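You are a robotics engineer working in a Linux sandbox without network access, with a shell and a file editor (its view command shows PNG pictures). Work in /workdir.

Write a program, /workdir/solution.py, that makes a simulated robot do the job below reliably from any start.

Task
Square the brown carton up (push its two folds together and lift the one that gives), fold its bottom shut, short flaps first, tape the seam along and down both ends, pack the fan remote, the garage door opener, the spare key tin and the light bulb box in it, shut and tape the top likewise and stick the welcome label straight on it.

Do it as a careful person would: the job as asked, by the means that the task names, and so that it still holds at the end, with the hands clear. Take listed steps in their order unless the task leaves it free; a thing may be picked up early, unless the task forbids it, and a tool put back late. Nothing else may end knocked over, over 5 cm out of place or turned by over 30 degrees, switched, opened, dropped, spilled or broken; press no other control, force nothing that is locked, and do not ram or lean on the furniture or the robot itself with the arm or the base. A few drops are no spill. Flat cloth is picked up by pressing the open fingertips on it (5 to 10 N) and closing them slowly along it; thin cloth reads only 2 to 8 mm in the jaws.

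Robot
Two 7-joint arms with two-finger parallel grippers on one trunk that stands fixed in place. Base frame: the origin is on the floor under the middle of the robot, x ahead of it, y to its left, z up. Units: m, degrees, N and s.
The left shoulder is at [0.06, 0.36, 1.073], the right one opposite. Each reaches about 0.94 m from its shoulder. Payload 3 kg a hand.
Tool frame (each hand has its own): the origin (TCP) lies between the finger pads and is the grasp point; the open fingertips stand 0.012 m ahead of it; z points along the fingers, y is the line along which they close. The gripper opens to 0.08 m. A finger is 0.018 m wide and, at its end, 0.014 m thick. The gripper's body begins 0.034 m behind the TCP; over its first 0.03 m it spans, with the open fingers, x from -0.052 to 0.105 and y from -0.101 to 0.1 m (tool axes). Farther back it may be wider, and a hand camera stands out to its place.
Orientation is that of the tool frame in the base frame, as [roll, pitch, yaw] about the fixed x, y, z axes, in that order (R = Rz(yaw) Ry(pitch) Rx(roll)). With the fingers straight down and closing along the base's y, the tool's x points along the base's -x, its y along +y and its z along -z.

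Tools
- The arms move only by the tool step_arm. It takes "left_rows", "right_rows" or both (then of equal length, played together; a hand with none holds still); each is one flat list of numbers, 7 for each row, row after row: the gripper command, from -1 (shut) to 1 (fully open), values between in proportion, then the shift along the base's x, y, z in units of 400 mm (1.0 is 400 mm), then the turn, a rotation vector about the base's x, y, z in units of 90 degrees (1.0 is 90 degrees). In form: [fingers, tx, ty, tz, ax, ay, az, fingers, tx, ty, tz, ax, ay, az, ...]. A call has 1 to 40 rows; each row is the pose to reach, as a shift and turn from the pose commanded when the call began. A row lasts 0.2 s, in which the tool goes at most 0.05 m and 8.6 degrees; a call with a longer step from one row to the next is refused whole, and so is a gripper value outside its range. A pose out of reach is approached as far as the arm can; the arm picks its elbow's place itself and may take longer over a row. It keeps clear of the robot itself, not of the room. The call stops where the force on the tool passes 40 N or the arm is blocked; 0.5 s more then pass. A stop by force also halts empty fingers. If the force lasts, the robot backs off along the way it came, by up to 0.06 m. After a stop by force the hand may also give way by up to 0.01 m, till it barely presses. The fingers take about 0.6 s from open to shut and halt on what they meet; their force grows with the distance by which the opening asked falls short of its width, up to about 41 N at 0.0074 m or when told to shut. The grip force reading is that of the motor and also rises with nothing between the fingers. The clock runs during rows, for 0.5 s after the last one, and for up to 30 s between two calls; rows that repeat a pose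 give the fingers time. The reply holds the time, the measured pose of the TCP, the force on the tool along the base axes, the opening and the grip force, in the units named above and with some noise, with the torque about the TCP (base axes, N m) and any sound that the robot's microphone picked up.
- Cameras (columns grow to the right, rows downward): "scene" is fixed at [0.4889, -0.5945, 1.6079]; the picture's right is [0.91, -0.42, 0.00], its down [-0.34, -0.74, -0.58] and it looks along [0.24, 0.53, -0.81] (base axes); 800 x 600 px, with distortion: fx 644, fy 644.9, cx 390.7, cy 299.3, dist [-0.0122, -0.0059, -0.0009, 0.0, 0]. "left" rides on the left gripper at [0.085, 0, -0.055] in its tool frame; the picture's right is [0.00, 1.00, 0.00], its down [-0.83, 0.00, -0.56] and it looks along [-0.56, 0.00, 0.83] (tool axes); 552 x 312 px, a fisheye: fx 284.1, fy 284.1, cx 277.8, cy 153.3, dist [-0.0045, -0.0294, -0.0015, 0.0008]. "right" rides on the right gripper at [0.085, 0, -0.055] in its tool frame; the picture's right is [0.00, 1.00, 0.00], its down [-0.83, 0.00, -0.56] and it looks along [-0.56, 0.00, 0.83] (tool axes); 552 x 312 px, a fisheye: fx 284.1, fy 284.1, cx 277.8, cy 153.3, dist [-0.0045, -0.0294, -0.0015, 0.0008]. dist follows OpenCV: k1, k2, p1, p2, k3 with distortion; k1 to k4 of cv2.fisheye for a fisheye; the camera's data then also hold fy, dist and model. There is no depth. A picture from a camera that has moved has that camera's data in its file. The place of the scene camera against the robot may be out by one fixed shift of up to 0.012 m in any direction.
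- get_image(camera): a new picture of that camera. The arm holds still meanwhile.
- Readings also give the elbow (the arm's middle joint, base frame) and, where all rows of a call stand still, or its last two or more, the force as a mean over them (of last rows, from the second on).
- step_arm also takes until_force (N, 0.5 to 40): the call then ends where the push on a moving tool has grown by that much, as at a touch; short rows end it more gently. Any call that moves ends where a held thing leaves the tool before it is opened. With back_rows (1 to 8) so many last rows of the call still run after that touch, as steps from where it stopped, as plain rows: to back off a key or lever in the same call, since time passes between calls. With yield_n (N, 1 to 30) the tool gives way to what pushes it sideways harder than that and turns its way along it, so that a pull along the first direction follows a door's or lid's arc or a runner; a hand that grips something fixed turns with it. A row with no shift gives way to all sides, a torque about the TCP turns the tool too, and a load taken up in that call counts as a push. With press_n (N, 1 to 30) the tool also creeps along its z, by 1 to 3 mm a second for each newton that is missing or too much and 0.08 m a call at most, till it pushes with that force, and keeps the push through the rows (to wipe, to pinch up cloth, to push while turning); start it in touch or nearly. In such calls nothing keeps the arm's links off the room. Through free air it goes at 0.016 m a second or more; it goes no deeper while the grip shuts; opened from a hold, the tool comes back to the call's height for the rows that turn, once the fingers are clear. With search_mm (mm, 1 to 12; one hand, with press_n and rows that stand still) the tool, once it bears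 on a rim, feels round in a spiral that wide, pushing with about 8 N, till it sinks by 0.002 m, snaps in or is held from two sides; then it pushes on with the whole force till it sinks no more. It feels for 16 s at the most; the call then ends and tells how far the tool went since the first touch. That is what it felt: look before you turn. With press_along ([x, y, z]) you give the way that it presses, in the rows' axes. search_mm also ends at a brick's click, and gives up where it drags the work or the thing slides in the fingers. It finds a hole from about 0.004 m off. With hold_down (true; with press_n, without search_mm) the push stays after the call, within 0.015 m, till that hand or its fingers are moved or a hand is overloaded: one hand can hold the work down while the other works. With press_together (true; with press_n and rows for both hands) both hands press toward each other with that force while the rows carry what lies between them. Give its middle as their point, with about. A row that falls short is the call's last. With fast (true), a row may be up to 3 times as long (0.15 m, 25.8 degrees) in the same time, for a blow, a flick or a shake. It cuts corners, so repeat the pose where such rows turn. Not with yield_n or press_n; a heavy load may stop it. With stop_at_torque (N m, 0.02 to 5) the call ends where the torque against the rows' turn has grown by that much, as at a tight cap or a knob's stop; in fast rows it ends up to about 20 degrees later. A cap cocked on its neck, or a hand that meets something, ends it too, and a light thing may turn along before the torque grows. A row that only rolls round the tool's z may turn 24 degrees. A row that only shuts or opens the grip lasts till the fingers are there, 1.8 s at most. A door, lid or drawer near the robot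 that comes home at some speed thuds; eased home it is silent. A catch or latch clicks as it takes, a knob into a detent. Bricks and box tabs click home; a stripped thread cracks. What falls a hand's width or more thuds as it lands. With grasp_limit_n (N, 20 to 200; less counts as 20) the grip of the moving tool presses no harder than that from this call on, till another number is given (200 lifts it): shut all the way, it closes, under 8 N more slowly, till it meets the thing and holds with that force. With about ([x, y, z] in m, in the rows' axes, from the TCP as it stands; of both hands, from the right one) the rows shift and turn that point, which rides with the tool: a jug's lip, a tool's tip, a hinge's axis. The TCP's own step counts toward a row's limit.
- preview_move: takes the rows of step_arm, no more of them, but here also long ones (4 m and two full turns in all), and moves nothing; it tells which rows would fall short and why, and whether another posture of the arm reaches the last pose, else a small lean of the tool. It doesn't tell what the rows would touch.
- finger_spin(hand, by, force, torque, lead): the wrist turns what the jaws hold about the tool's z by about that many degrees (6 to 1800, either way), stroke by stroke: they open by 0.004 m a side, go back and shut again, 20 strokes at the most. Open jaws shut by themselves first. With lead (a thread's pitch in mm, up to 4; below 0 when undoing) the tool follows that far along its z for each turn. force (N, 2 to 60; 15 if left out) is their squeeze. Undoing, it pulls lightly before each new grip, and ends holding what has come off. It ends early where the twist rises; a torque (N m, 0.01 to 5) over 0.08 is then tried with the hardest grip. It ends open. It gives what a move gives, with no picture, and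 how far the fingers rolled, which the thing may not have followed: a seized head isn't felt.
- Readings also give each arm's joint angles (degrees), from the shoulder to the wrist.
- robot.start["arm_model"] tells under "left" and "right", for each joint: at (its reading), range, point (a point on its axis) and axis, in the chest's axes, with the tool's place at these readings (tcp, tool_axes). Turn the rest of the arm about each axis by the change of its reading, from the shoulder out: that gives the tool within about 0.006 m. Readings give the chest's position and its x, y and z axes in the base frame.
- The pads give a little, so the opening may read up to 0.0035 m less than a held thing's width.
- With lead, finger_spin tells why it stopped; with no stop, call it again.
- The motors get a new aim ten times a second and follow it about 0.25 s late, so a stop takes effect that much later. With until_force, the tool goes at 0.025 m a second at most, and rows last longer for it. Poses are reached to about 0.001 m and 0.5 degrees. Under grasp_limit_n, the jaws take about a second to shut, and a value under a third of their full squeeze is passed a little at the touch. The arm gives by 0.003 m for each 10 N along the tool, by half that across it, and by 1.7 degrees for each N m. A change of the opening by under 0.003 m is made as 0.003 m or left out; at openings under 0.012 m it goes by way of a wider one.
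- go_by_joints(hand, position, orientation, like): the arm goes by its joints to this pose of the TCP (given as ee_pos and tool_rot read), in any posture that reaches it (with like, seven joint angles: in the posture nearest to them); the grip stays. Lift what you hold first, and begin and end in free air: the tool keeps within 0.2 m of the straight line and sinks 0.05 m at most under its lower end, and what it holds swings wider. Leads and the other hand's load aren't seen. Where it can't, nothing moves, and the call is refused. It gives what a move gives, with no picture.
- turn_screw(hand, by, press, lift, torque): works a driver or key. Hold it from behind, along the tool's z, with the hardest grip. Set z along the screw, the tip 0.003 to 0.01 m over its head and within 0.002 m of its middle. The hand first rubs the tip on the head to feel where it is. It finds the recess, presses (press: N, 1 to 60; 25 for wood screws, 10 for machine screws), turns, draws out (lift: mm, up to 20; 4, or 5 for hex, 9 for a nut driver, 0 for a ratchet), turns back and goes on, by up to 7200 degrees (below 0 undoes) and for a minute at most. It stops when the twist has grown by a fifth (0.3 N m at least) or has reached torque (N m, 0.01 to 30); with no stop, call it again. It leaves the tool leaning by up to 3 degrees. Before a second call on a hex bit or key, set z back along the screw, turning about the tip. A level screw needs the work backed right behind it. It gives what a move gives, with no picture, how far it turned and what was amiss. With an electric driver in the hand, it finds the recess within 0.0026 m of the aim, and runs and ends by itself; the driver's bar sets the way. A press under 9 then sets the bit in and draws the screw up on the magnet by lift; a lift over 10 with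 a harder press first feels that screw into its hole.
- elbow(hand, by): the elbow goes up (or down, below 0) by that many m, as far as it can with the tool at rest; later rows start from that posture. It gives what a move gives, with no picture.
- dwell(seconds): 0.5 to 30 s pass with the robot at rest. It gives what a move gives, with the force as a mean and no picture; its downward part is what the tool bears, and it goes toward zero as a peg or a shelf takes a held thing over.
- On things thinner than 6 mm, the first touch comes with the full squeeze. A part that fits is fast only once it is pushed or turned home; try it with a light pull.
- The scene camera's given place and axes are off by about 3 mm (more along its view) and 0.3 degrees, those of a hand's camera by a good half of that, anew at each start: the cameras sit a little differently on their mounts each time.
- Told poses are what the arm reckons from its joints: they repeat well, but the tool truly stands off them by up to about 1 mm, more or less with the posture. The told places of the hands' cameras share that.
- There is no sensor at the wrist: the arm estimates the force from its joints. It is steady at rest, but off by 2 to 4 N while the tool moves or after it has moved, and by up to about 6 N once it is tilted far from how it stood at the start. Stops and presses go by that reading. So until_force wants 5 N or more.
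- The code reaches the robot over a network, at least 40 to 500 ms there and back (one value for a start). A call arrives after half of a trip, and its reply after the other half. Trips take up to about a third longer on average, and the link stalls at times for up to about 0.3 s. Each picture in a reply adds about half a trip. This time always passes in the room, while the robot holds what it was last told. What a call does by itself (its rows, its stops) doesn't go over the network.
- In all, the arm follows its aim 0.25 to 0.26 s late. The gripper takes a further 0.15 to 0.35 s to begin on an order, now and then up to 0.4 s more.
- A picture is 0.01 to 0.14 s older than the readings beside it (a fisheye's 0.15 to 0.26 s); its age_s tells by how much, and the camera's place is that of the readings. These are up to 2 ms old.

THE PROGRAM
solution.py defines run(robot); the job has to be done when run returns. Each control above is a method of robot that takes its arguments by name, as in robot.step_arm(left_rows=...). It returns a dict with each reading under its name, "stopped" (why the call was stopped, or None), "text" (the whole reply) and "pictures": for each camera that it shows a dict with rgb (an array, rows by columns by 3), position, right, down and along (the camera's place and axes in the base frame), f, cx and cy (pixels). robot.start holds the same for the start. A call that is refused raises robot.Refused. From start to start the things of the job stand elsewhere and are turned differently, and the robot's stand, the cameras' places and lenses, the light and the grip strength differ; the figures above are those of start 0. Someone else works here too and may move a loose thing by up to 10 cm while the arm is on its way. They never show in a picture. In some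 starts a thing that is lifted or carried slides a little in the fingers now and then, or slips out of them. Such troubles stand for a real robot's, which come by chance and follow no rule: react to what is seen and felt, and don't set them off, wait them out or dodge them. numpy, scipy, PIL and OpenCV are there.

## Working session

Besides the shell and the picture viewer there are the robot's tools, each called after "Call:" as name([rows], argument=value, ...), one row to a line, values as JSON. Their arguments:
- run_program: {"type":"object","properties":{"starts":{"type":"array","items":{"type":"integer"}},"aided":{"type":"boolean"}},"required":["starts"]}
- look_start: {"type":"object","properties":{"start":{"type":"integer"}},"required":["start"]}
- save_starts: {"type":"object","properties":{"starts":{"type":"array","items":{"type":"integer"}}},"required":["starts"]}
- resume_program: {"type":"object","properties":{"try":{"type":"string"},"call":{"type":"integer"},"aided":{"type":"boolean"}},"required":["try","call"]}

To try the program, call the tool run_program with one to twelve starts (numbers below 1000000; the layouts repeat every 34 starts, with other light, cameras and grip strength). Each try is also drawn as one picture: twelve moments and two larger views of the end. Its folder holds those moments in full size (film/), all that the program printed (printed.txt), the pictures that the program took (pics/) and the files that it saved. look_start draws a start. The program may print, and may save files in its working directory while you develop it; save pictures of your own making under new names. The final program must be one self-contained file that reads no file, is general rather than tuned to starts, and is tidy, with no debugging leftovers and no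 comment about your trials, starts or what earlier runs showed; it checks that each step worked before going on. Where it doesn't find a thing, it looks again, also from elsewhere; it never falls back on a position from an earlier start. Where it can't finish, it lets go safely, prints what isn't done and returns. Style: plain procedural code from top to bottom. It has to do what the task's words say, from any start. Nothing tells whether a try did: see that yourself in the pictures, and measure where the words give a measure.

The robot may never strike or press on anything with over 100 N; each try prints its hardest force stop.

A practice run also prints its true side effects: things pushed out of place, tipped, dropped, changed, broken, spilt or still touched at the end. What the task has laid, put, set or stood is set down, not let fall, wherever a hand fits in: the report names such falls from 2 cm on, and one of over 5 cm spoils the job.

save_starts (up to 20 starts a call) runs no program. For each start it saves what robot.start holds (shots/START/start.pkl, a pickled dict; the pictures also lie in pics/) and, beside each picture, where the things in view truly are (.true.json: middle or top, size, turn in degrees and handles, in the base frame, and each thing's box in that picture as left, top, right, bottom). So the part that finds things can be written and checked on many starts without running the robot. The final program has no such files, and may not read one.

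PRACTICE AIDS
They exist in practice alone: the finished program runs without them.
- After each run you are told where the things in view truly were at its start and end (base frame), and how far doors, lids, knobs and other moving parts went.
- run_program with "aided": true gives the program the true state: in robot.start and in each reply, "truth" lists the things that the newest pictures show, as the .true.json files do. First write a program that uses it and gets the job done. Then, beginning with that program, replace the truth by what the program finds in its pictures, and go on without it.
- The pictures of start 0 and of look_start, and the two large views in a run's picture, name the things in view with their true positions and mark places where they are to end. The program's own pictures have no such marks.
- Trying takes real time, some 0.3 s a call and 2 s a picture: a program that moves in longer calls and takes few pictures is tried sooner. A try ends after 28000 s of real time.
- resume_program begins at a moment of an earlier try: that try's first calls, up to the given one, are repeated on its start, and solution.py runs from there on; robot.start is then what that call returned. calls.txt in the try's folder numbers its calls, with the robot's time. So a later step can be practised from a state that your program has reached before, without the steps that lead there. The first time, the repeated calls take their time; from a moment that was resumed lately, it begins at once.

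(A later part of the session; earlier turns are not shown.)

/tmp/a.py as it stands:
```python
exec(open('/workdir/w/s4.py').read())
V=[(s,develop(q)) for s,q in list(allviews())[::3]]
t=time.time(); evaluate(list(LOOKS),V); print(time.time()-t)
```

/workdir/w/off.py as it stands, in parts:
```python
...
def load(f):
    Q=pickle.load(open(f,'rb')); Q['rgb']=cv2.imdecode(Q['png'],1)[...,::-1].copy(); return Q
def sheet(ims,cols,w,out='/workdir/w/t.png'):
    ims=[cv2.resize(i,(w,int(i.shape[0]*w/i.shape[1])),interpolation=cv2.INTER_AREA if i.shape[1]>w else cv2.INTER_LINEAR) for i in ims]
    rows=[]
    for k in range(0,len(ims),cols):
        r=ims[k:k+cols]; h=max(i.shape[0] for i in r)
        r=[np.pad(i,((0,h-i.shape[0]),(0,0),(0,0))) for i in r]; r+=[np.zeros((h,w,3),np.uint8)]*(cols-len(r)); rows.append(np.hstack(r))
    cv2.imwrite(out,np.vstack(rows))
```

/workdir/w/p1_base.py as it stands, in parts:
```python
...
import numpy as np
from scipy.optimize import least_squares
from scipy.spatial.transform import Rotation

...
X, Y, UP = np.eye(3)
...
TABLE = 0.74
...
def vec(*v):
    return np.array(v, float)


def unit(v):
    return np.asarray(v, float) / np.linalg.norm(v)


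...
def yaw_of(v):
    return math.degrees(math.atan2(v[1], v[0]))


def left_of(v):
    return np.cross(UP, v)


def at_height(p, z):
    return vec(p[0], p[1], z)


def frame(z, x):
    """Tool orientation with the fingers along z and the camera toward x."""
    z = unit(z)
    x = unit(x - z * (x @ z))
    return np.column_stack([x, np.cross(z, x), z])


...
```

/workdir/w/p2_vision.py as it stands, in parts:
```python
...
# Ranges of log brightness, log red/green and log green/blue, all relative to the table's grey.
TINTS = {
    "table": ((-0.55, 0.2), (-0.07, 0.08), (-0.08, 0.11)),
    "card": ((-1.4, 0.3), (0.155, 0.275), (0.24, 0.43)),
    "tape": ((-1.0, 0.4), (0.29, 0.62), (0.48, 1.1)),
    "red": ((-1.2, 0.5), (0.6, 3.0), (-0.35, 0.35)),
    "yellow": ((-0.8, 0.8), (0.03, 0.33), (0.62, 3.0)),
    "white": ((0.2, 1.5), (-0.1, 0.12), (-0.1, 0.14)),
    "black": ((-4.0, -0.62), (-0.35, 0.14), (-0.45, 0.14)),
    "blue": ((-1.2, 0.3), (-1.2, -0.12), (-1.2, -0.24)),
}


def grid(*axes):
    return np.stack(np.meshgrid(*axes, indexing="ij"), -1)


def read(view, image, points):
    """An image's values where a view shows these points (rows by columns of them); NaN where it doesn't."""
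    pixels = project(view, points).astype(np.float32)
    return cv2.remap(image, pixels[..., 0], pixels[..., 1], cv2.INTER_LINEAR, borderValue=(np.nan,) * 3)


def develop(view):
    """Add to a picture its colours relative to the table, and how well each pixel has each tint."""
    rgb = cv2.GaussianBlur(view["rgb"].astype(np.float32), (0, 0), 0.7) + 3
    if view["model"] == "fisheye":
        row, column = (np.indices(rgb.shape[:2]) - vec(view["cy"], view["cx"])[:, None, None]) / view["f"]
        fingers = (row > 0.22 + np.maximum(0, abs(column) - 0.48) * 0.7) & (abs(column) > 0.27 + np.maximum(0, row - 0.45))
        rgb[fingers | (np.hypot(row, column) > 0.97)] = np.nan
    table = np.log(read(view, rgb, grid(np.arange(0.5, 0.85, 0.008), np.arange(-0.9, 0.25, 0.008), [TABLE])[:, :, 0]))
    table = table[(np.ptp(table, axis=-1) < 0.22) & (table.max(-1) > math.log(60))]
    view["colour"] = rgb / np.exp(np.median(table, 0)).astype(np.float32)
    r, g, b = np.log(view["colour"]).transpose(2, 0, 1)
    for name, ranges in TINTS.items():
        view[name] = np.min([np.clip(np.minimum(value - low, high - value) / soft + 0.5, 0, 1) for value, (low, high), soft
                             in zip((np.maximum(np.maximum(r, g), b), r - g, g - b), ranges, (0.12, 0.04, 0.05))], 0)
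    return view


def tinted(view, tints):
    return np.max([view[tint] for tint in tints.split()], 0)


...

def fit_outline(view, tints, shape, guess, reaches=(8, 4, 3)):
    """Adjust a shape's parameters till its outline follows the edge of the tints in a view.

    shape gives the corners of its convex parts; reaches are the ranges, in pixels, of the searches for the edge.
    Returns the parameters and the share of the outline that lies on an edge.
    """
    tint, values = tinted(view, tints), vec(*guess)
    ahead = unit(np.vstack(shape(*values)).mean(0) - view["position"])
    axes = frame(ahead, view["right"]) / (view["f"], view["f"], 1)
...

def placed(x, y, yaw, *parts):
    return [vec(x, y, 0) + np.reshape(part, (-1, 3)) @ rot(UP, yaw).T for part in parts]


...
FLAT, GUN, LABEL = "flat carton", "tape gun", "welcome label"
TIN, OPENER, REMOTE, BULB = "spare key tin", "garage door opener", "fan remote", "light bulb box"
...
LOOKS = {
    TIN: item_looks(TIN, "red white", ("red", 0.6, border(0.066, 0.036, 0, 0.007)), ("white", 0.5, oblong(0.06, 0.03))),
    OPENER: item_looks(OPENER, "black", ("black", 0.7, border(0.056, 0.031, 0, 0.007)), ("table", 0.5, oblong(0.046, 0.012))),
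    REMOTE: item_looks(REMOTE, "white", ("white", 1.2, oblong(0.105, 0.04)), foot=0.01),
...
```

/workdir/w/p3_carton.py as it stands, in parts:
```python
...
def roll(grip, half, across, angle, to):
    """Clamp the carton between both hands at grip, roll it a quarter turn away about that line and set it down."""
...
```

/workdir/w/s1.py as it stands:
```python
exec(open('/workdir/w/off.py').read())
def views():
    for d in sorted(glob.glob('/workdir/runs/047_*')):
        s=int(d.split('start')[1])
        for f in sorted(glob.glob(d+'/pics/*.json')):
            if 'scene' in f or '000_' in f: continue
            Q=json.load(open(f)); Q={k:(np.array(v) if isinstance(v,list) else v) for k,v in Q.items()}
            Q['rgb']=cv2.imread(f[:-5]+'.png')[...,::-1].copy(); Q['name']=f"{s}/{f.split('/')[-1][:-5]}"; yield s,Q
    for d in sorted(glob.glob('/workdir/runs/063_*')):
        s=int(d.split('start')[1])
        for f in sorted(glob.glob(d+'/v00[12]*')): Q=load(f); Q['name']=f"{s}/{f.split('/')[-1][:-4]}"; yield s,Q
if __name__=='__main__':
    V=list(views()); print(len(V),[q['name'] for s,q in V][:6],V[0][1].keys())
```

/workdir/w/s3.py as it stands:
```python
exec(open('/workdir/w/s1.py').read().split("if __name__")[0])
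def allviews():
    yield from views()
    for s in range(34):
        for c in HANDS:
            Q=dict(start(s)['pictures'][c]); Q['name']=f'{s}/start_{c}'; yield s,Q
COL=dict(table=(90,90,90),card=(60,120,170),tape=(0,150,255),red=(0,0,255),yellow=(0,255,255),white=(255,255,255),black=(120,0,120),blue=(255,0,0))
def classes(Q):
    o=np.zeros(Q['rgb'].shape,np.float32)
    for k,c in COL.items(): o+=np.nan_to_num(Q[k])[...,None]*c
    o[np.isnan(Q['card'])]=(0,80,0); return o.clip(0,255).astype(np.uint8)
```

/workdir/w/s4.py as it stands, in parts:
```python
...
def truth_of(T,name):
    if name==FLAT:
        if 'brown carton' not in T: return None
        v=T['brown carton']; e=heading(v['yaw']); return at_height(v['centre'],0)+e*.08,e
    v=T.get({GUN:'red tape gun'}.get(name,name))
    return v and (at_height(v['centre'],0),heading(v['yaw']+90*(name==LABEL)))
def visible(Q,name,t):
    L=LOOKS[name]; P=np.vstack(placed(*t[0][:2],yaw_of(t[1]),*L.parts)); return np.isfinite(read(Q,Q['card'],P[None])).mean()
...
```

```bash
cd /workdir; python - <<'E'
s=open('w/p2_vision.py').read()
a=s.index('def fit_outline'); b=s.index('def placed')
new='''def outline(parts):
    """Points on the outline of convex plane parts, as blends of all their corners, and its outward normals there."""
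    corners = np.vstack(parts).astype(np.float32)
    starts = np.cumsum([0, *map(len, parts)])
    hulls = [a + cv2.convexHull(corners[a:b], returnPoints=False)[:, 0] for a, b in zip(starts, starts[1:])]
    blends, normals = [], []
    for i, j in (pair for hull in hulls for pair in zip(hull, np.roll(hull, -1))):
        side = corners[j] - corners[i]
        count = round(np.linalg.norm(side) / 3)
        for share in (np.arange(count) + 0.5) / max(count, 1):
            normal = unit(side)[::-1] * (1, -1)
            outside = (corners[i] + side * share + normal * 2).tolist()
            if all(cv2.pointPolygonTest(corners[hull], outside, False) < 0 for hull in hulls):
                blends.append(np.bincount((i, j), (1 - share, share), len(corners)))
                normals.append(normal)
    return np.array(blends), np.array(normals)


def edges(view, tints, lines, offsets):
    """The offset at which each line across an outline leaves the tints (or NaN), and whether the line is in view."""
    profile = read(view, tinted(view, tints), lines)
    steps = np.nan_to_num(cv2.filter2D(profile, -1, np.float32([[1] * 6 + [0] + [-1] * 6]) / 6))[:, 6:-6]
    nearest = (steps * (1 - 0.3 * abs(offsets[6:-6]) / offsets[-7])).argmax(1)
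    window = nearest[:, None] + np.arange(2, 11)
    slope = np.take_along_axis((np.gradient(read(view, view["colour"], lines), axis=1) ** 2).sum(-1), window, 1) ** 2 + 1e-12
    edge = (slope * offsets[window]).sum(1) / slope.sum(1)
    return np.where(steps.max(1) > 0.45, edge, np.nan), np.isfinite(profile).all(1)


def fit_outline(view, tints, shape, guess, reaches=(8, 4, 3)):
    """Adjust a shape's parameters till its outline follows the edge of the tints in a view.

    shape gives the corners of its convex parts; reaches are the ranges, in pixels, of the searches for the edge.
    Returns the parameters and the share of the outline that lies on an edge.
    """
    values = vec(*guess)
    axes = frame(np.vstack(shape(*values)).mean(0) - view["position"], view["right"]) / (view["f"], view["f"], 1)

    def seen(parameters):
        rays = [(part - view["position"]) @ np.linalg.inv(axes).T for part in shape(*parameters)]
        return [ray[:, :2] / np.maximum(ray[:, 2:], 0.03) for ray in rays]

    for reach in reaches:
        corners, (blends, normals) = np.vstack(seen(values)), outline(seen(values))
        offsets = np.arange(-reach - 3, reach + 3.1, 0.5)
        lines = (blends @ corners)[:, None] + normals[:, None] * offsets[:, None]
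        edge, in_view = edges(view, tints, view["position"] + lines @ axes.T[:2] + axes[:, 2], offsets)
        found = np.isfinite(edge)
        if found.sum() < 12:
            return values, 0.0
        moves = np.stack([np.vstack(seen(values + step)) - corners for step in np.eye(len(values)) * 1e-4], -1) / 1e-4
        effect = np.einsum("si,sc,cip->sp", normals[found], blends[found], moves, optimize=True)
        damping, misses = 0.02 * np.einsum("cip,ciq->pq", moves, moves), edge[found]
        for scale in np.geomspace(reach, reach / 5, 8):
            weighted = effect.T / (1 + (misses / scale) ** 2)
            change = np.linalg.solve(weighted @ effect + damping, weighted @ edge[found])
            misses = edge[found] - effect @ change
        values = values + change
    return values, (abs(misses) < 1.6).sum() / max(in_view.sum(), 0.7 * len(in_view))


'''
open('w/p2_vision.py','w').write(s[:a]+new+s[b:])
s=open('w/p1_base.py').read().replace('from scipy.optimize import least_squares\n',''); open('w/p1_base.py','w').write(s)
E
python /tmp/a.py
```

```text
spare key tin n 51 full 38 good 43 full&bad 3
   score [0.44 0.53 0.8 ] q [0.46 0.47 0.64] mean [ 0.87 -0.45 -0.22] sd [3.28 2.23 1.56] max [7.9 4.8 4.2]
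   wrong: score [0.48 0.48 0.5  0.5  0.5 ] q [0.18 0.5  0.52 0.52 0.61] prod [0.24 0.26 0.26 0.3 ] | good prod [0.25 0.26 0.26 0.28]
      12/002_left [ 1.    0.85  0.88  7.85 -2.06 -0.04  0.51  4.47]
      17/012_left [ 1.    0.76  0.7   5.1  -1.69  0.03  0.28  2.24]
      17/020_right [  1.     0.48   0.5  162.16 102.78 -70.23   0.62 179.01]
      24/015_left [ 1.    0.86  0.76  5.1   0.87 -0.24  0.33  2.83]
      3/004_left [ 1.    0.58  0.49  6.7  -2.66 -0.06  0.64  6.32]
      30/005_right [  1.     0.5    0.52 131.18 118.18 -67.21   0.73 170.43]
      5/005_right [ 1.    0.69  0.69 -4.63  3.25 -3.52  0.64  2.24]
      5/021_right [ 1.    0.61  0.76 -5.12  2.48 -1.15  0.64  8.06]
      2/start_left [ 1.    0.83  0.66 -3.3  -4.19  0.03  0.42  4.  ]
      11/start_left [ 1.    0.76  0.54 -2.24 -0.71 -4.22  0.41 10.  ]
      17/start_left [ 1.    0.81  0.65  3.56 -2.98 -3.89  0.46  1.41]
      20/start_left [ 1.    0.7   0.52  3.32 -4.8  -0.73  0.47  5.  ]
      33/start_right [  1.     0.5    0.61 133.78 195.83 -75.41   0.48 213.69]
garage door opener n 51 full 34 good 35 full&bad 2
   score [0.75 0.75 0.99] q [0.48 0.51 0.72] mean [-0.17  0.3  -1.04] sd [2.75 2.42 2.33] max [7.3 5.2 6.4]
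   wrong: score [0.72 0.73 0.73 0.73 0.75] q [0.31 0.34 0.37 0.4  0.4 ] prod [0.25 0.25 0.28 0.3 ] | good prod [0.47 0.49 0.5  0.5 ]
      17/003_right [ 1.    0.94  0.67 -7.31  0.3  -5.41  0.63  4.47]
      17/020_right [ 1.    0.83  0.79 -4.27  0.86 -3.6   0.68  8.06]
      3/004_left [  1.     0.68   0.31  -2.67 -31.73  -0.16   0.54  34.01]
      30/005_right [ 1.    0.91  0.94 -0.43 -4.95 -3.95  0.66  2.24]
      5/005_right [ 1.    0.76  0.87  1.51  5.24 -1.32  0.75  2.  ]
      0/start_right [ 1.    0.81  0.61  0.81  2.74 -6.44  0.54 11.18]
      6/start_right [ 1.    0.85  0.74 -7.03 -4.88  4.13  0.52  0.  ]
      9/start_right [ 1.    0.89  0.6  -1.52  0.99 -4.05  0.46  7.62]
      12/start_right [ 1.    0.82  0.78  4.57  2.71 -2.53  0.52 15.13]
      24/start_right [   1.      0.7     0.   -221.04   56.87   47.      0.51  228.24]
      33/start_right [ 1.    0.75  0.73  5.66 -0.3  -0.47  0.62 15.81]
fan remote n 51 full 37 good 22 full&bad 15
   score [0.08 0.61 0.9 ] q [0.   0.49 0.78] mean [ 0.35 -0.49 -0.16] sd [3.21 3.76 0.84] max [6.5 8.9 2.2]
   wrong: score [0.91 0.92 0.95 0.98 1.06] q [0.66 0.69 0.75 0.8  0.84] prod [0.61 0.65 0.78 0.89] | good prod [0.   0.3  0.39 0.43]
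      12/010_left [   1.      0.73    0.57 -115.6   466.05   48.79    0.3   471.99]
      17/003_right [ 1.    0.93  0.57  1.84 -8.95  0.49  0.57  3.16]
      17/020_right [   1.      0.81    0.75 -272.83 -169.96   35.7     0.61  318.4 ]
      3/004_left [   1.      0.91    0.65  303.08 -109.98  -11.28    0.5   318.01]
      30/005_right [   1.      0.85    0.41 -376.39  206.21   52.28    0.81  427.28]
      5/005_right [   1.      0.79    0.48 -248.62 -123.34  -80.26    0.63  267.59]
      5/013_left [   1.      1.06    0.84 -334.61  -66.14  -86.51    0.21  330.5 ]
      24/v002_survey_right [  1.     0.81   0.44 248.05 154.66  78.21   0.62 272.62]
      0/start_right [ 1.    0.8   0.57  0.98 -7.69 -0.46  0.54  6.4 ]
      2/start_left [ 1.    0.85  0.52 -5.62  5.5  -2.2   0.43  4.47]
      3/start_right [  1.     0.92   0.   372.41   1.13  27.23   0.48 357.65]
      6/start_right [  1.     0.21   0.   160.33 294.31 -74.     0.42 335.15]
      8/start_left [ 1.    0.97  0.83  5.82 -1.42  0.25  0.39  1.41]
      9/start_right [ 1.    0.81  0.49 -3.64 -3.8  -0.25  0.39  3.16]
      12/start_right [ 1.    0.08  0.    6.28  5.06 -2.    0.43  8.06]
      14/start_left [ 1.    0.61  0.49  2.15 -5.02 -0.47  0.41  3.  ]
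      15/start_right [ 1.    0.56  0.47  8.42 11.98  0.56  0.49  2.  ]
      18/start_right [   1.      0.82    0.47 -356.73   10.85   61.45    0.43  342.16]
      20/start_left [ 1.    0.97  0.49 -2.9   5.01 -0.83  0.39  1.  ]
      24/start_right [  1.     0.33   0.   268.38 168.03  59.     0.42 316.64]
      27/start_right [  1.     0.43   0.3  214.55  30.71  84.2    0.51 218.92]
      29/start_left [   1.      0.95    0.69 -216.14  160.36  -41.19    0.38  263.78]
      32/start_left [ 1.    0.73  0.67  6.5  -0.13  2.04  0.48  7.07]
      33/start_right [   1.      0.81    0.66 -290.26 -104.5   -85.13    0.46  299.32]
light bulb box n 51 full 40 good 33 full&bad 10
   score [0.58 0.76 0.85] q [0.35 0.36 0.85] mean [-0.89  1.22 -4.05] sd [ 2.9   2.6  10.03] max [ 7.2  8.8 37.2]
   wrong: score [0.9  0.9  0.99 1.   1.02] q [0.39 0.4  0.42 0.55 0.58] prod [0.36 0.39 0.56 0.57] | good prod [0.27 0.3  0.33 0.33]
      17/020_right [ 1.    1.02  0.55 22.71 -0.12 -6.7   0.71 29.27]
      26/019_left [  1.     0.83   0.28   9.11  14.11 -32.76   0.39  16.28]
      3/011_left [ 1.    1.    0.39 19.79  1.19 -1.36  0.28 24.35]
      16/v001_survey_left [  1.     0.88   0.38  -3.22   8.84 -37.21   0.55  19.65]
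      24/v002_survey_right [ 1.    0.76  0.82 -0.47  1.93 -3.46  0.72 15.52]
      4/v001_survey_left [ 1.    0.89  0.75 -6.57  0.26  3.02  0.53 17.03]
      2/start_left [  1.     0.86   0.35  -2.14   7.37 -29.25   0.51  15.65]
      6/start_right [  1.     0.81   0.41  -0.23  -1.13 -26.13   0.52  12.21]
      8/start_left [ 1.    0.99  0.58 19.73  1.12 -0.48  0.44 24.33]
      9/start_right [  1.     0.7    0.42 -46.2    2.36  -6.56   0.54  42.19]
      11/start_left [ 1.    0.81  0.85 -5.97 -0.64 -1.12  0.4   8.25]
      12/start_right [  1.     0.76   0.26  30.43 -42.84   0.41   0.54  52.7 ]
      15/start_right [  1.     0.9    0.35   9.5  -14.98  56.52   0.62  23.09]
      18/start_right [ 1.    0.77  0.85 -7.21  2.65 -2.61  0.57 20.25]
      21/start_right [ 1.    0.69  0.34 34.67  6.2  32.49  0.68 43.93]
      24/start_right [  1.     0.77   0.35  -3.15   7.15 -23.14   0.53  20.59]
      26/start_left [ 1.    0.89  0.4  25.72  2.06  0.71  0.36 24.02]
      27/start_right [  1.     0.9    0.35   3.44  13.08 -44.3    0.57  21.95]
welcome label n 51 full 27 good 34 full&bad 1
   score [0.77 0.78 0.87] q [0.55 0.76 0.98] mean [ 0.08 -0.23  0.05] sd [2.69 2.83 0.41] max [9.  6.6 1.2]
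   wrong: score [0.38 0.39 0.41 0.47 0.49] q [0.5  0.59 0.6  0.73 0.89] prod [0.22 0.23 0.27 0.37] | good prod [0.46 0.65 0.69 0.69]
      12/002_left [ 1.    0.86  0.76  2.76 -6.61 -0.62  0.57  9.85]
      30/005_right [1.   0.94 1.   0.98 5.53 1.19 0.76 7.07]
      5/021_right [ 1.    0.77  0.97  4.28  2.76 -0.13  0.71  6.32]
      16/v001_survey_left [ 1.    0.89  1.   -5.68 -5.28  0.07  0.59  7.81]
      4/v001_survey_left [ 1.    0.86  1.   -8.99 -0.09  0.23  0.61  7.07]
      6/start_right [ 1.    0.36  0.   13.13 12.95  4.    0.61 18.44]
      21/start_right [ 1.    0.79  0.89 -0.86 -5.45  0.46  0.59  4.47]
flat carton n 50 full 7 good 36 full&bad 0
   score [0.81 0.82 0.9 ] q [0.48 0.49 0.61] mean [1.53 1.27 0.39] sd [5.58 1.86 0.56] max [8.3 3.9 1.1]
   wrong: score [0.28 0.34 0.38 0.51 0.63] q [0.07 0.11 0.12 0.13 0.29] prod [0.02 0.02 0.03 0.18] | good prod [0.4  0.46 0.5  0.59]
      5/005_right [ 1.    0.97  0.71 -5.69  2.37 -0.3   0.52  1.  ]
      2/start_left [1.   0.86 0.9  7.99 3.86 0.48 0.62 2.39]
      3/start_right [ 1.    0.94  0.48 -7.11  0.66  1.02  0.37  6.6 ]
      18/start_right [1.   0.9  0.56 8.33 0.47 1.13 0.41 9.49]
tape gun n 8 full 2 good 3 full&bad 0
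   score [0.97 0.97 0.97] q [0.95 0.95 0.96] mean [0.84 1.8  0.94] sd [0.06 1.62 0.29] max [0.9 3.4 1.2]
   wrong: score [0.   0.   0.   0.02 0.08] q [0.   0.   0.   0.   0.03] prod [0. 0. 0. 0.] | good prod [0.92 0.94]
29.278759241104126
```

```bash
cd /workdir; cat >> w/s4.py <<'E'
def crop(Q,c,z,half=.09,n=260,outl=(),img=None):
    sp=np.linspace(-half,half,n); P=grid(c[0]-sp,c[1]-sp,[z])[:,:,0]
    im=np.nan_to_num(read(Q,(Q['rgb'][...,::-1] if img is None else img).astype(np.float32),P)).clip(0,255).astype(np.uint8).copy()
    for parts,col in outl:
        for part in parts:
            d=part-Q['position']; p=Q['position']+d*((z-Q['position'][2])/d[:,2:]); px=((c[:2]+half-p[:,:2])/(2*half)*(n-1))[:,::-1]
            cv2.polylines(im,[(cv2.convexHull(px.astype(np.float32))*16).astype(np.int32)],True,col,1,cv2.LINE_AA,4)
    cv2.putText(im,Q.get('name',''),(2,12),0,.4,(0,255,0),1); return im
def showthing(name,names,half=.09,cls=True):
    ims=[]
    for s,Q in allviews():
        if Q['name'] in names:
            develop(Q); t=truth_of(tru(s),name); L=LOOKS[name]
            v,q=fit_outline(Q,L.tints,lambda x,y,w:placed(x,y,w,*L.parts),(*t[0][:2],yaw_of(t[1])))
            ims.append(crop(Q,t[0],L.height,half,outl=[(placed(*t[0][:2],yaw_of(t[1]),*L.parts),(255,0,0)),(placed(*v,*L.parts),(0,255,0))]))
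            if cls: ims.append(crop(Q,t[0],L.height,half,img=classes(Q)))
    return ims
E
cat > /tmp/a.py <<'E'
exec(open('/workdir/w/s4.py').read())
ims=showthing(REMOTE,['12/010_left','12/start_right','2/start_left','24/start_right','5/013_left','32/start_left'])
ims+=showthing(BULB,['26/019_left','3/011_left','8/start_left'])+showthing(TIN,['17/012_left','24/015_left','11/start_left'])+showthing(OPENER,['3/004_left','0/start_right','6/start_right'])
sheet(ims,6,260)
E
python /tmp/a.py
```

```text
(no output)
```

View /workdir/w/t.png

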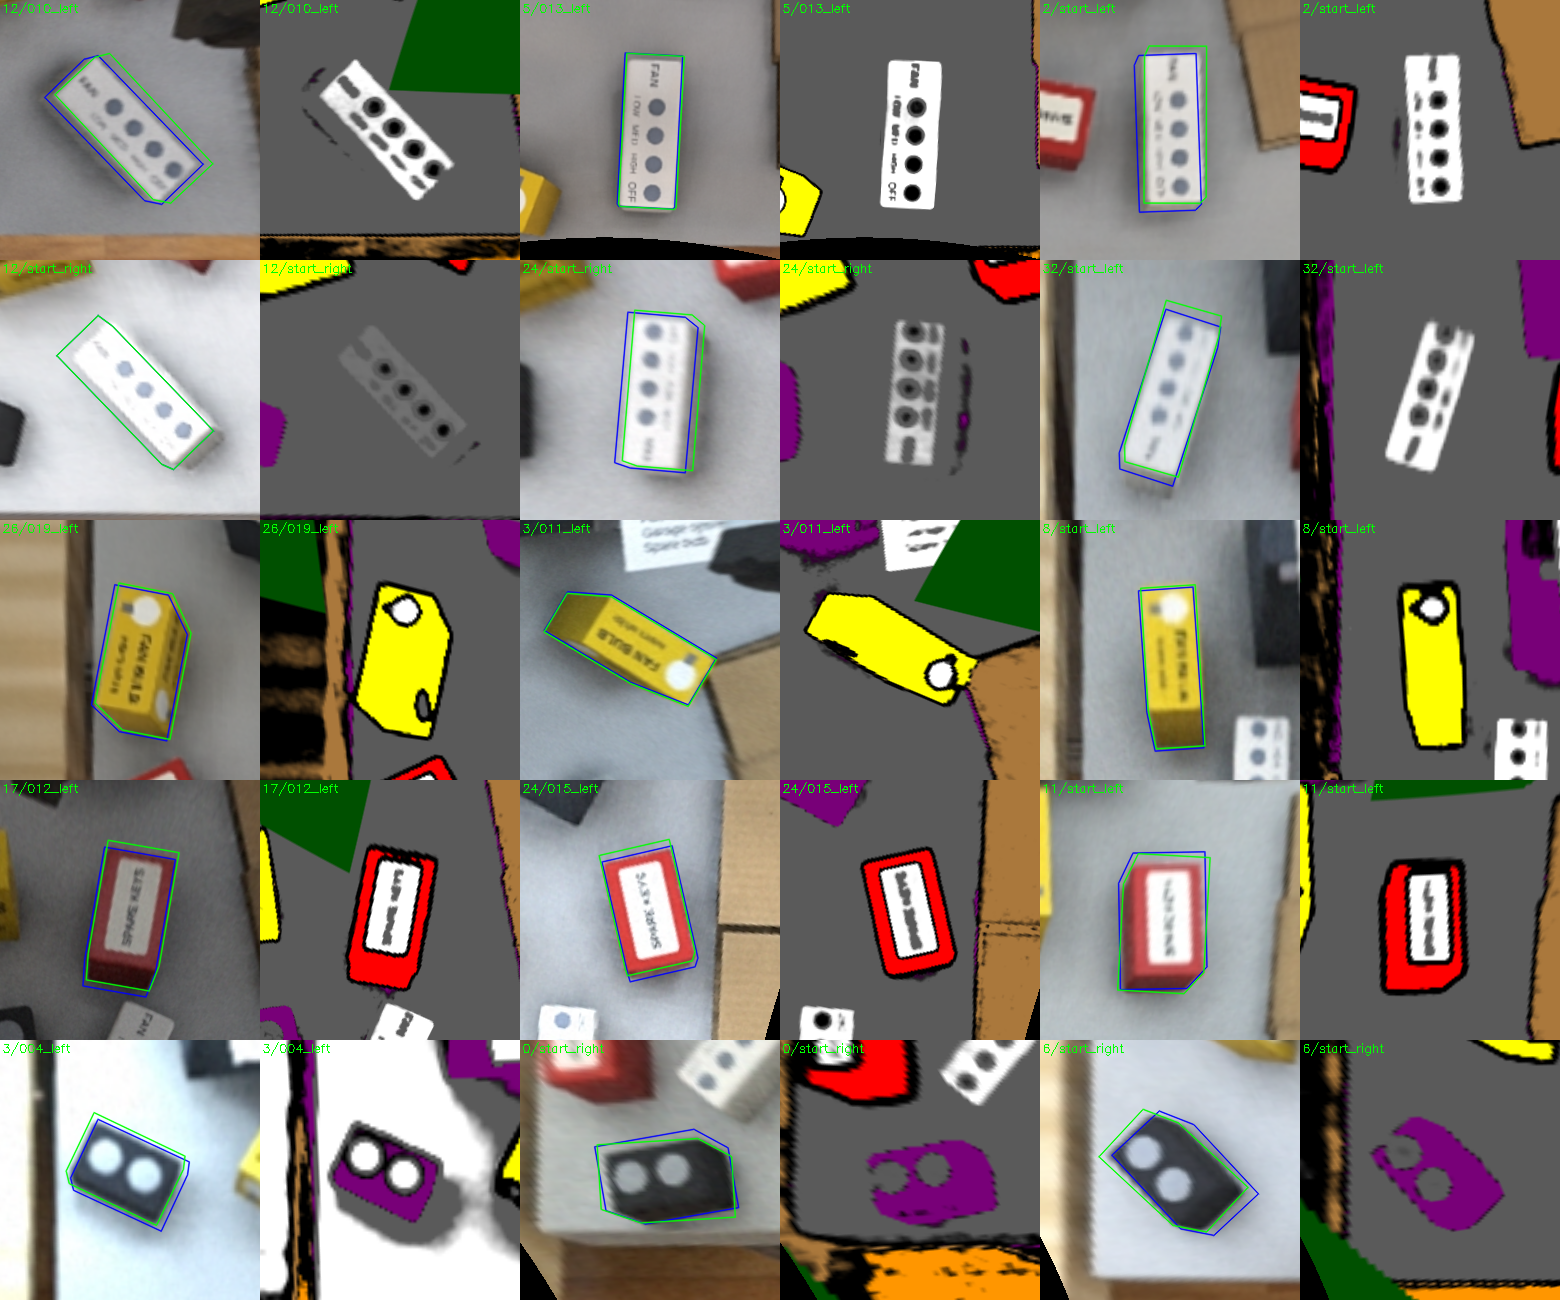

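```bash
cd /workdir; cat > /tmp/a.py <<'E'
exec(open('/workdir/w/s4.py').read())
R=[]
for s,Q in allviews():
    develop(Q); P=grid(np.arange(.54,.8,.01),np.arange(-.8,.2,.01),[TABLE])[:,:,0]
    w=read(Q,Q['white'],P); t=read(Q,Q['table'],P); g=read(Q,Q['rgb'].astype(np.float32),P)[np.nan_to_num(t)>.9]
    R.append((np.nanmean(w),np.median(g),Q))
A=sorted(R,key=lambda r:-r[0])[:6]; B=sorted(R,key=lambda r:-r[1])[:3]; C=sorted(R,key=lambda r:r[1])[:3]
print([(r[2]['name'],round(r[0],2),r[1]) for r in A+B+C]); print(np.percentile([r[1] for r in R],[0,10,50,90,97,100]))
sheet([r[2]['rgb'][...,::-1] for r in A+B+C],3,500)
E
python /tmp/a.py
```

```text
[('3/004_left', np.float32(0.16), np.float32(156.75)), ('17/002_left', np.float32(0.15), np.float32(93.81055)), ('6/016_left', np.float32(0.1), np.float32(142.8125)), ('5/019_left', np.float32(0.08), np.float32(147.70801)), ('28/start_right', np.float32(0.08), np.float32(185.40625)), ('1/021_left', np.float32(0.08), np.float32(136.94922)), ('19/start_right', np.float32(0.0), np.float32(243.27832)), ('4/start_right', np.float32(0.0), np.float32(241.98047)), ('25/start_left', np.float32(0.01), np.float32(224.67188)), ('17/018_left', np.float32(0.06), np.float32(81.921875)), ('17/010_left', np.float32(0.06), np.float32(87.146484)), ('17/007_left', np.float32(0.03), np.float32(87.640625))]
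[ 81.9219 127.     156.1045 199.4707 217.5325 243.2783]
```

View /workdir/w/t.png

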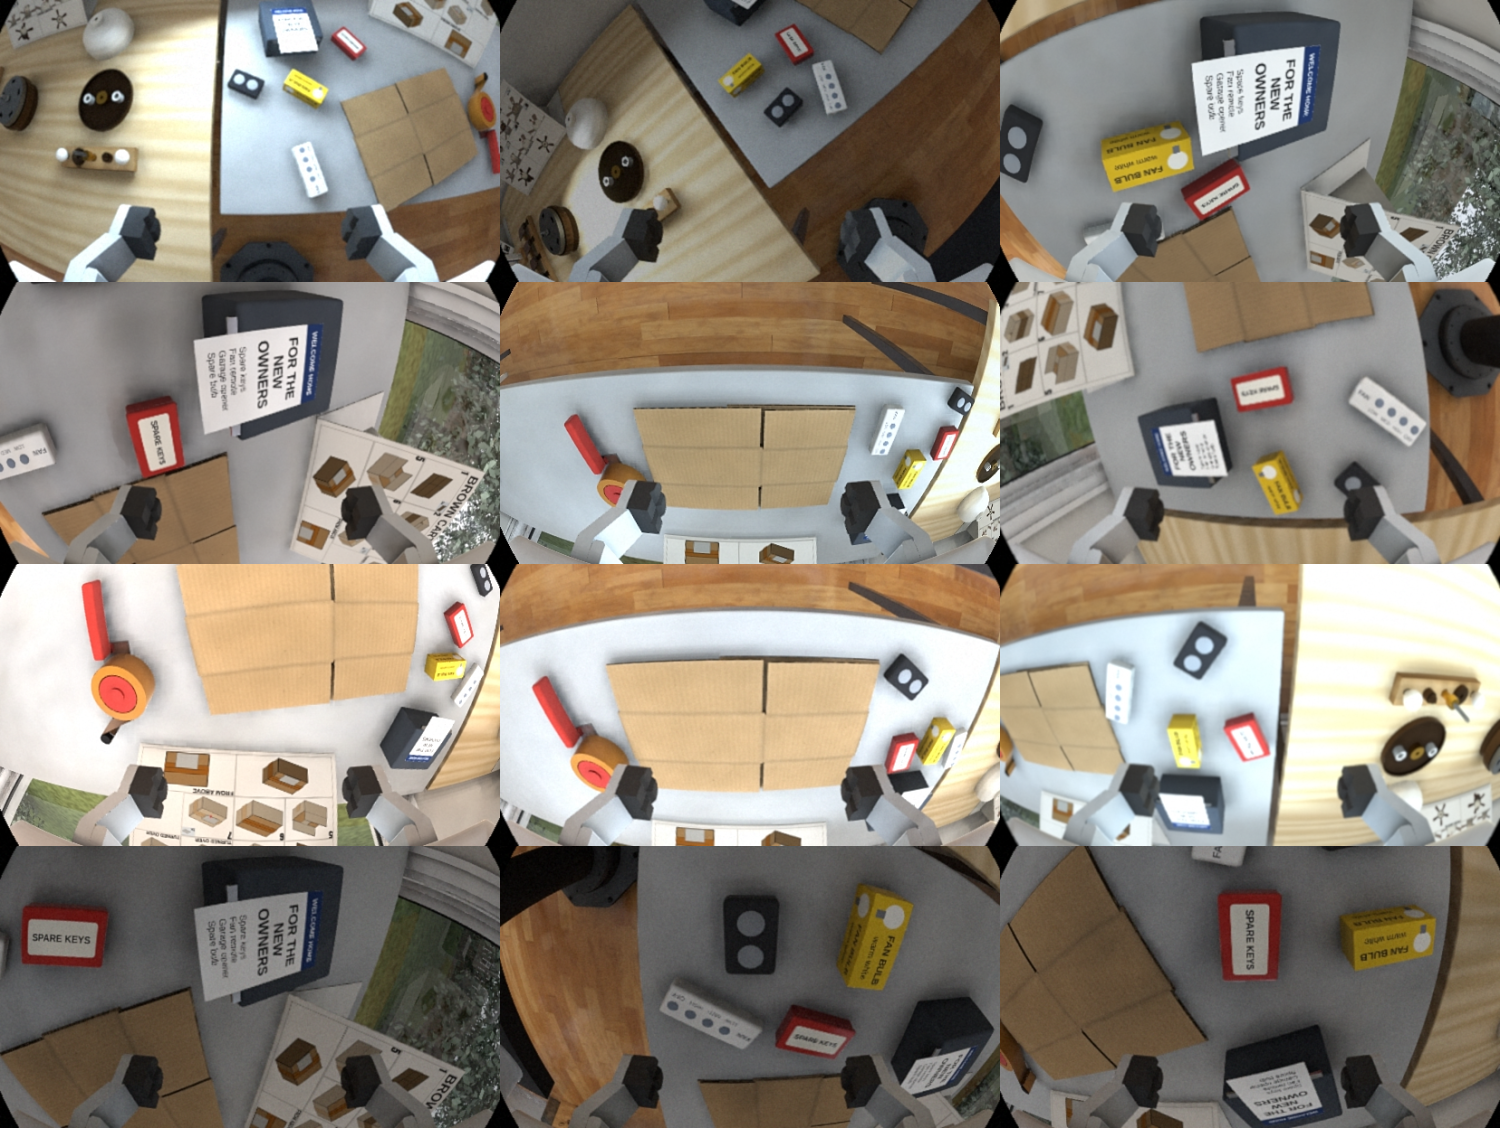

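```bash
cd /workdir; python - <<'E'
s=open('w/p2_vision.py').read()
a=s.index('TINTS = {'); b=s.index('def grid')
s=s[:a]+'''TINTS = {
    "grey": ((-0.55, 1.5), (-0.11, 0.11), (-0.12, 0.14)),
    "black": ((-4.0, -0.62), (-0.35, 0.14), (-0.45, 0.14)),
    "slate": ((-0.6, 0.6), (-0.2, -0.02), (-0.3, -0.05)),
    "blue": ((-1.2, 0.3), (-1.2, -0.12), (-1.2, -0.24)),
    "card": ((-1.4, 0.3), (0.155, 0.275), (0.24, 0.43)),
    "tape": ((-1.0, 0.4), (0.29, 0.62), (0.48, 1.1)),
    "red": ((-1.2, 0.5), (0.55, 3.0), (-0.35, 0.35)),
    "yellow": ((-0.8, 0.8), (-0.02, 0.33), (0.55, 3.0)),
}


'''+s[b:]
a=s.index('    table = np.log(read'); b=s.index('    for name, ranges')
s=s[:a]+'''    table = np.log(read(view, rgb, grid(np.arange(0.5, 0.85, 0.008), np.arange(-0.9, 0.25, 0.008), [TABLE])[:, :, 0]))
    logs = np.log(rgb) - np.median(table[(np.ptp(table, axis=-1) < 0.22) & (table.max(-1) > math.log(60))], 0)
    plain = ((np.ptp(logs, axis=-1) < 0.15) & (logs.max(-1) > -0.4)).astype(np.float32)[..., None]
    light = cv2.GaussianBlur(np.dstack([np.nan_to_num(logs) * plain, plain]), (0, 0), 25)
    logs -= light[..., :3] / (light[..., 3:] + 0.05)
    view["colour"] = np.exp(logs)
    r, g, b = logs.transpose(2, 0, 1)
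'''+s[b:]
open('w/p2_vision.py','w').write(s)
E
sed -i "s/^COL=.*/COL=dict(grey=(90,90,90),card=(60,120,170),tape=(0,150,255),red=(0,0,255),yellow=(0,255,255),slate=(255,255,0),black=(120,0,120),blue=(255,0,0))/" w/s3.py
sed -i 's/"red white"/"red grey"/; s/("white", /("grey", /g; s/("table", /("grey", /; s/"white"/"grey"/g' w/p2_vision.py
cat > /tmp/a.py <<'E'
exec(open('/workdir/w/s4.py').read())
acc={}
ext=[(int(f.split('start')[1].split('/')[0]),load(f)) for f in glob.glob('/workdir/runs/063*/v004_gun*')+glob.glob('/workdir/runs/063*/v007_flat*')]
for s,Q in list(allviews())+ext:
    T=tru(s); develop(Q)
    for name,z,h,dmax in ((REMOTE,.761,.07,.36),(OPENER,.761,.07,.36),(TIN,.764,.07,.36),(LABEL,.815,.1,.36),(GUN,.79,.17,.5),(FLAT,.752,.22,.56)):
        t=truth_of(T,name)
        if t and np.linalg.norm(Q['position']-at_height(t[0],z))<dmax and visible(Q,name,t)>.7:
            sp=np.linspace(-h,h,500); P=at_height(t[0],z)+grid(-sp,sp,[0])[:,:,0]@np.array([left_of(t[1]),t[1],UP])
            acc.setdefault((name,h),[]).append(read(Q,Q['colour'],P))
ims=[]
for (n,h),v in acc.items():
    im=(np.nan_to_num(np.nanmedian(v,0))[...,::-1]*150).clip(0,255).astype(np.uint8).copy(); st=.01 if h<.15 else .05
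    for k in np.arange(-int(h/st),int(h/st)+1):
        p=int(round((k*st+h)/(2*h)*499)); c=(0,0,255) if k==0 else (0,200,0)
        cv2.line(im,(p,0),(p,499 if k==0 else 40),c); cv2.line(im,(0,p),(499 if k==0 else 40,p),c)
    cv2.putText(im,f'{n} {len(v)} h={h}',(50,490),0,.6,(255,0,0),2); ims.append(im)
sheet(ims,3,500)
E
python /tmp/a.py 2>&1 | grep -v -i warn
```

```text
(no output)
```

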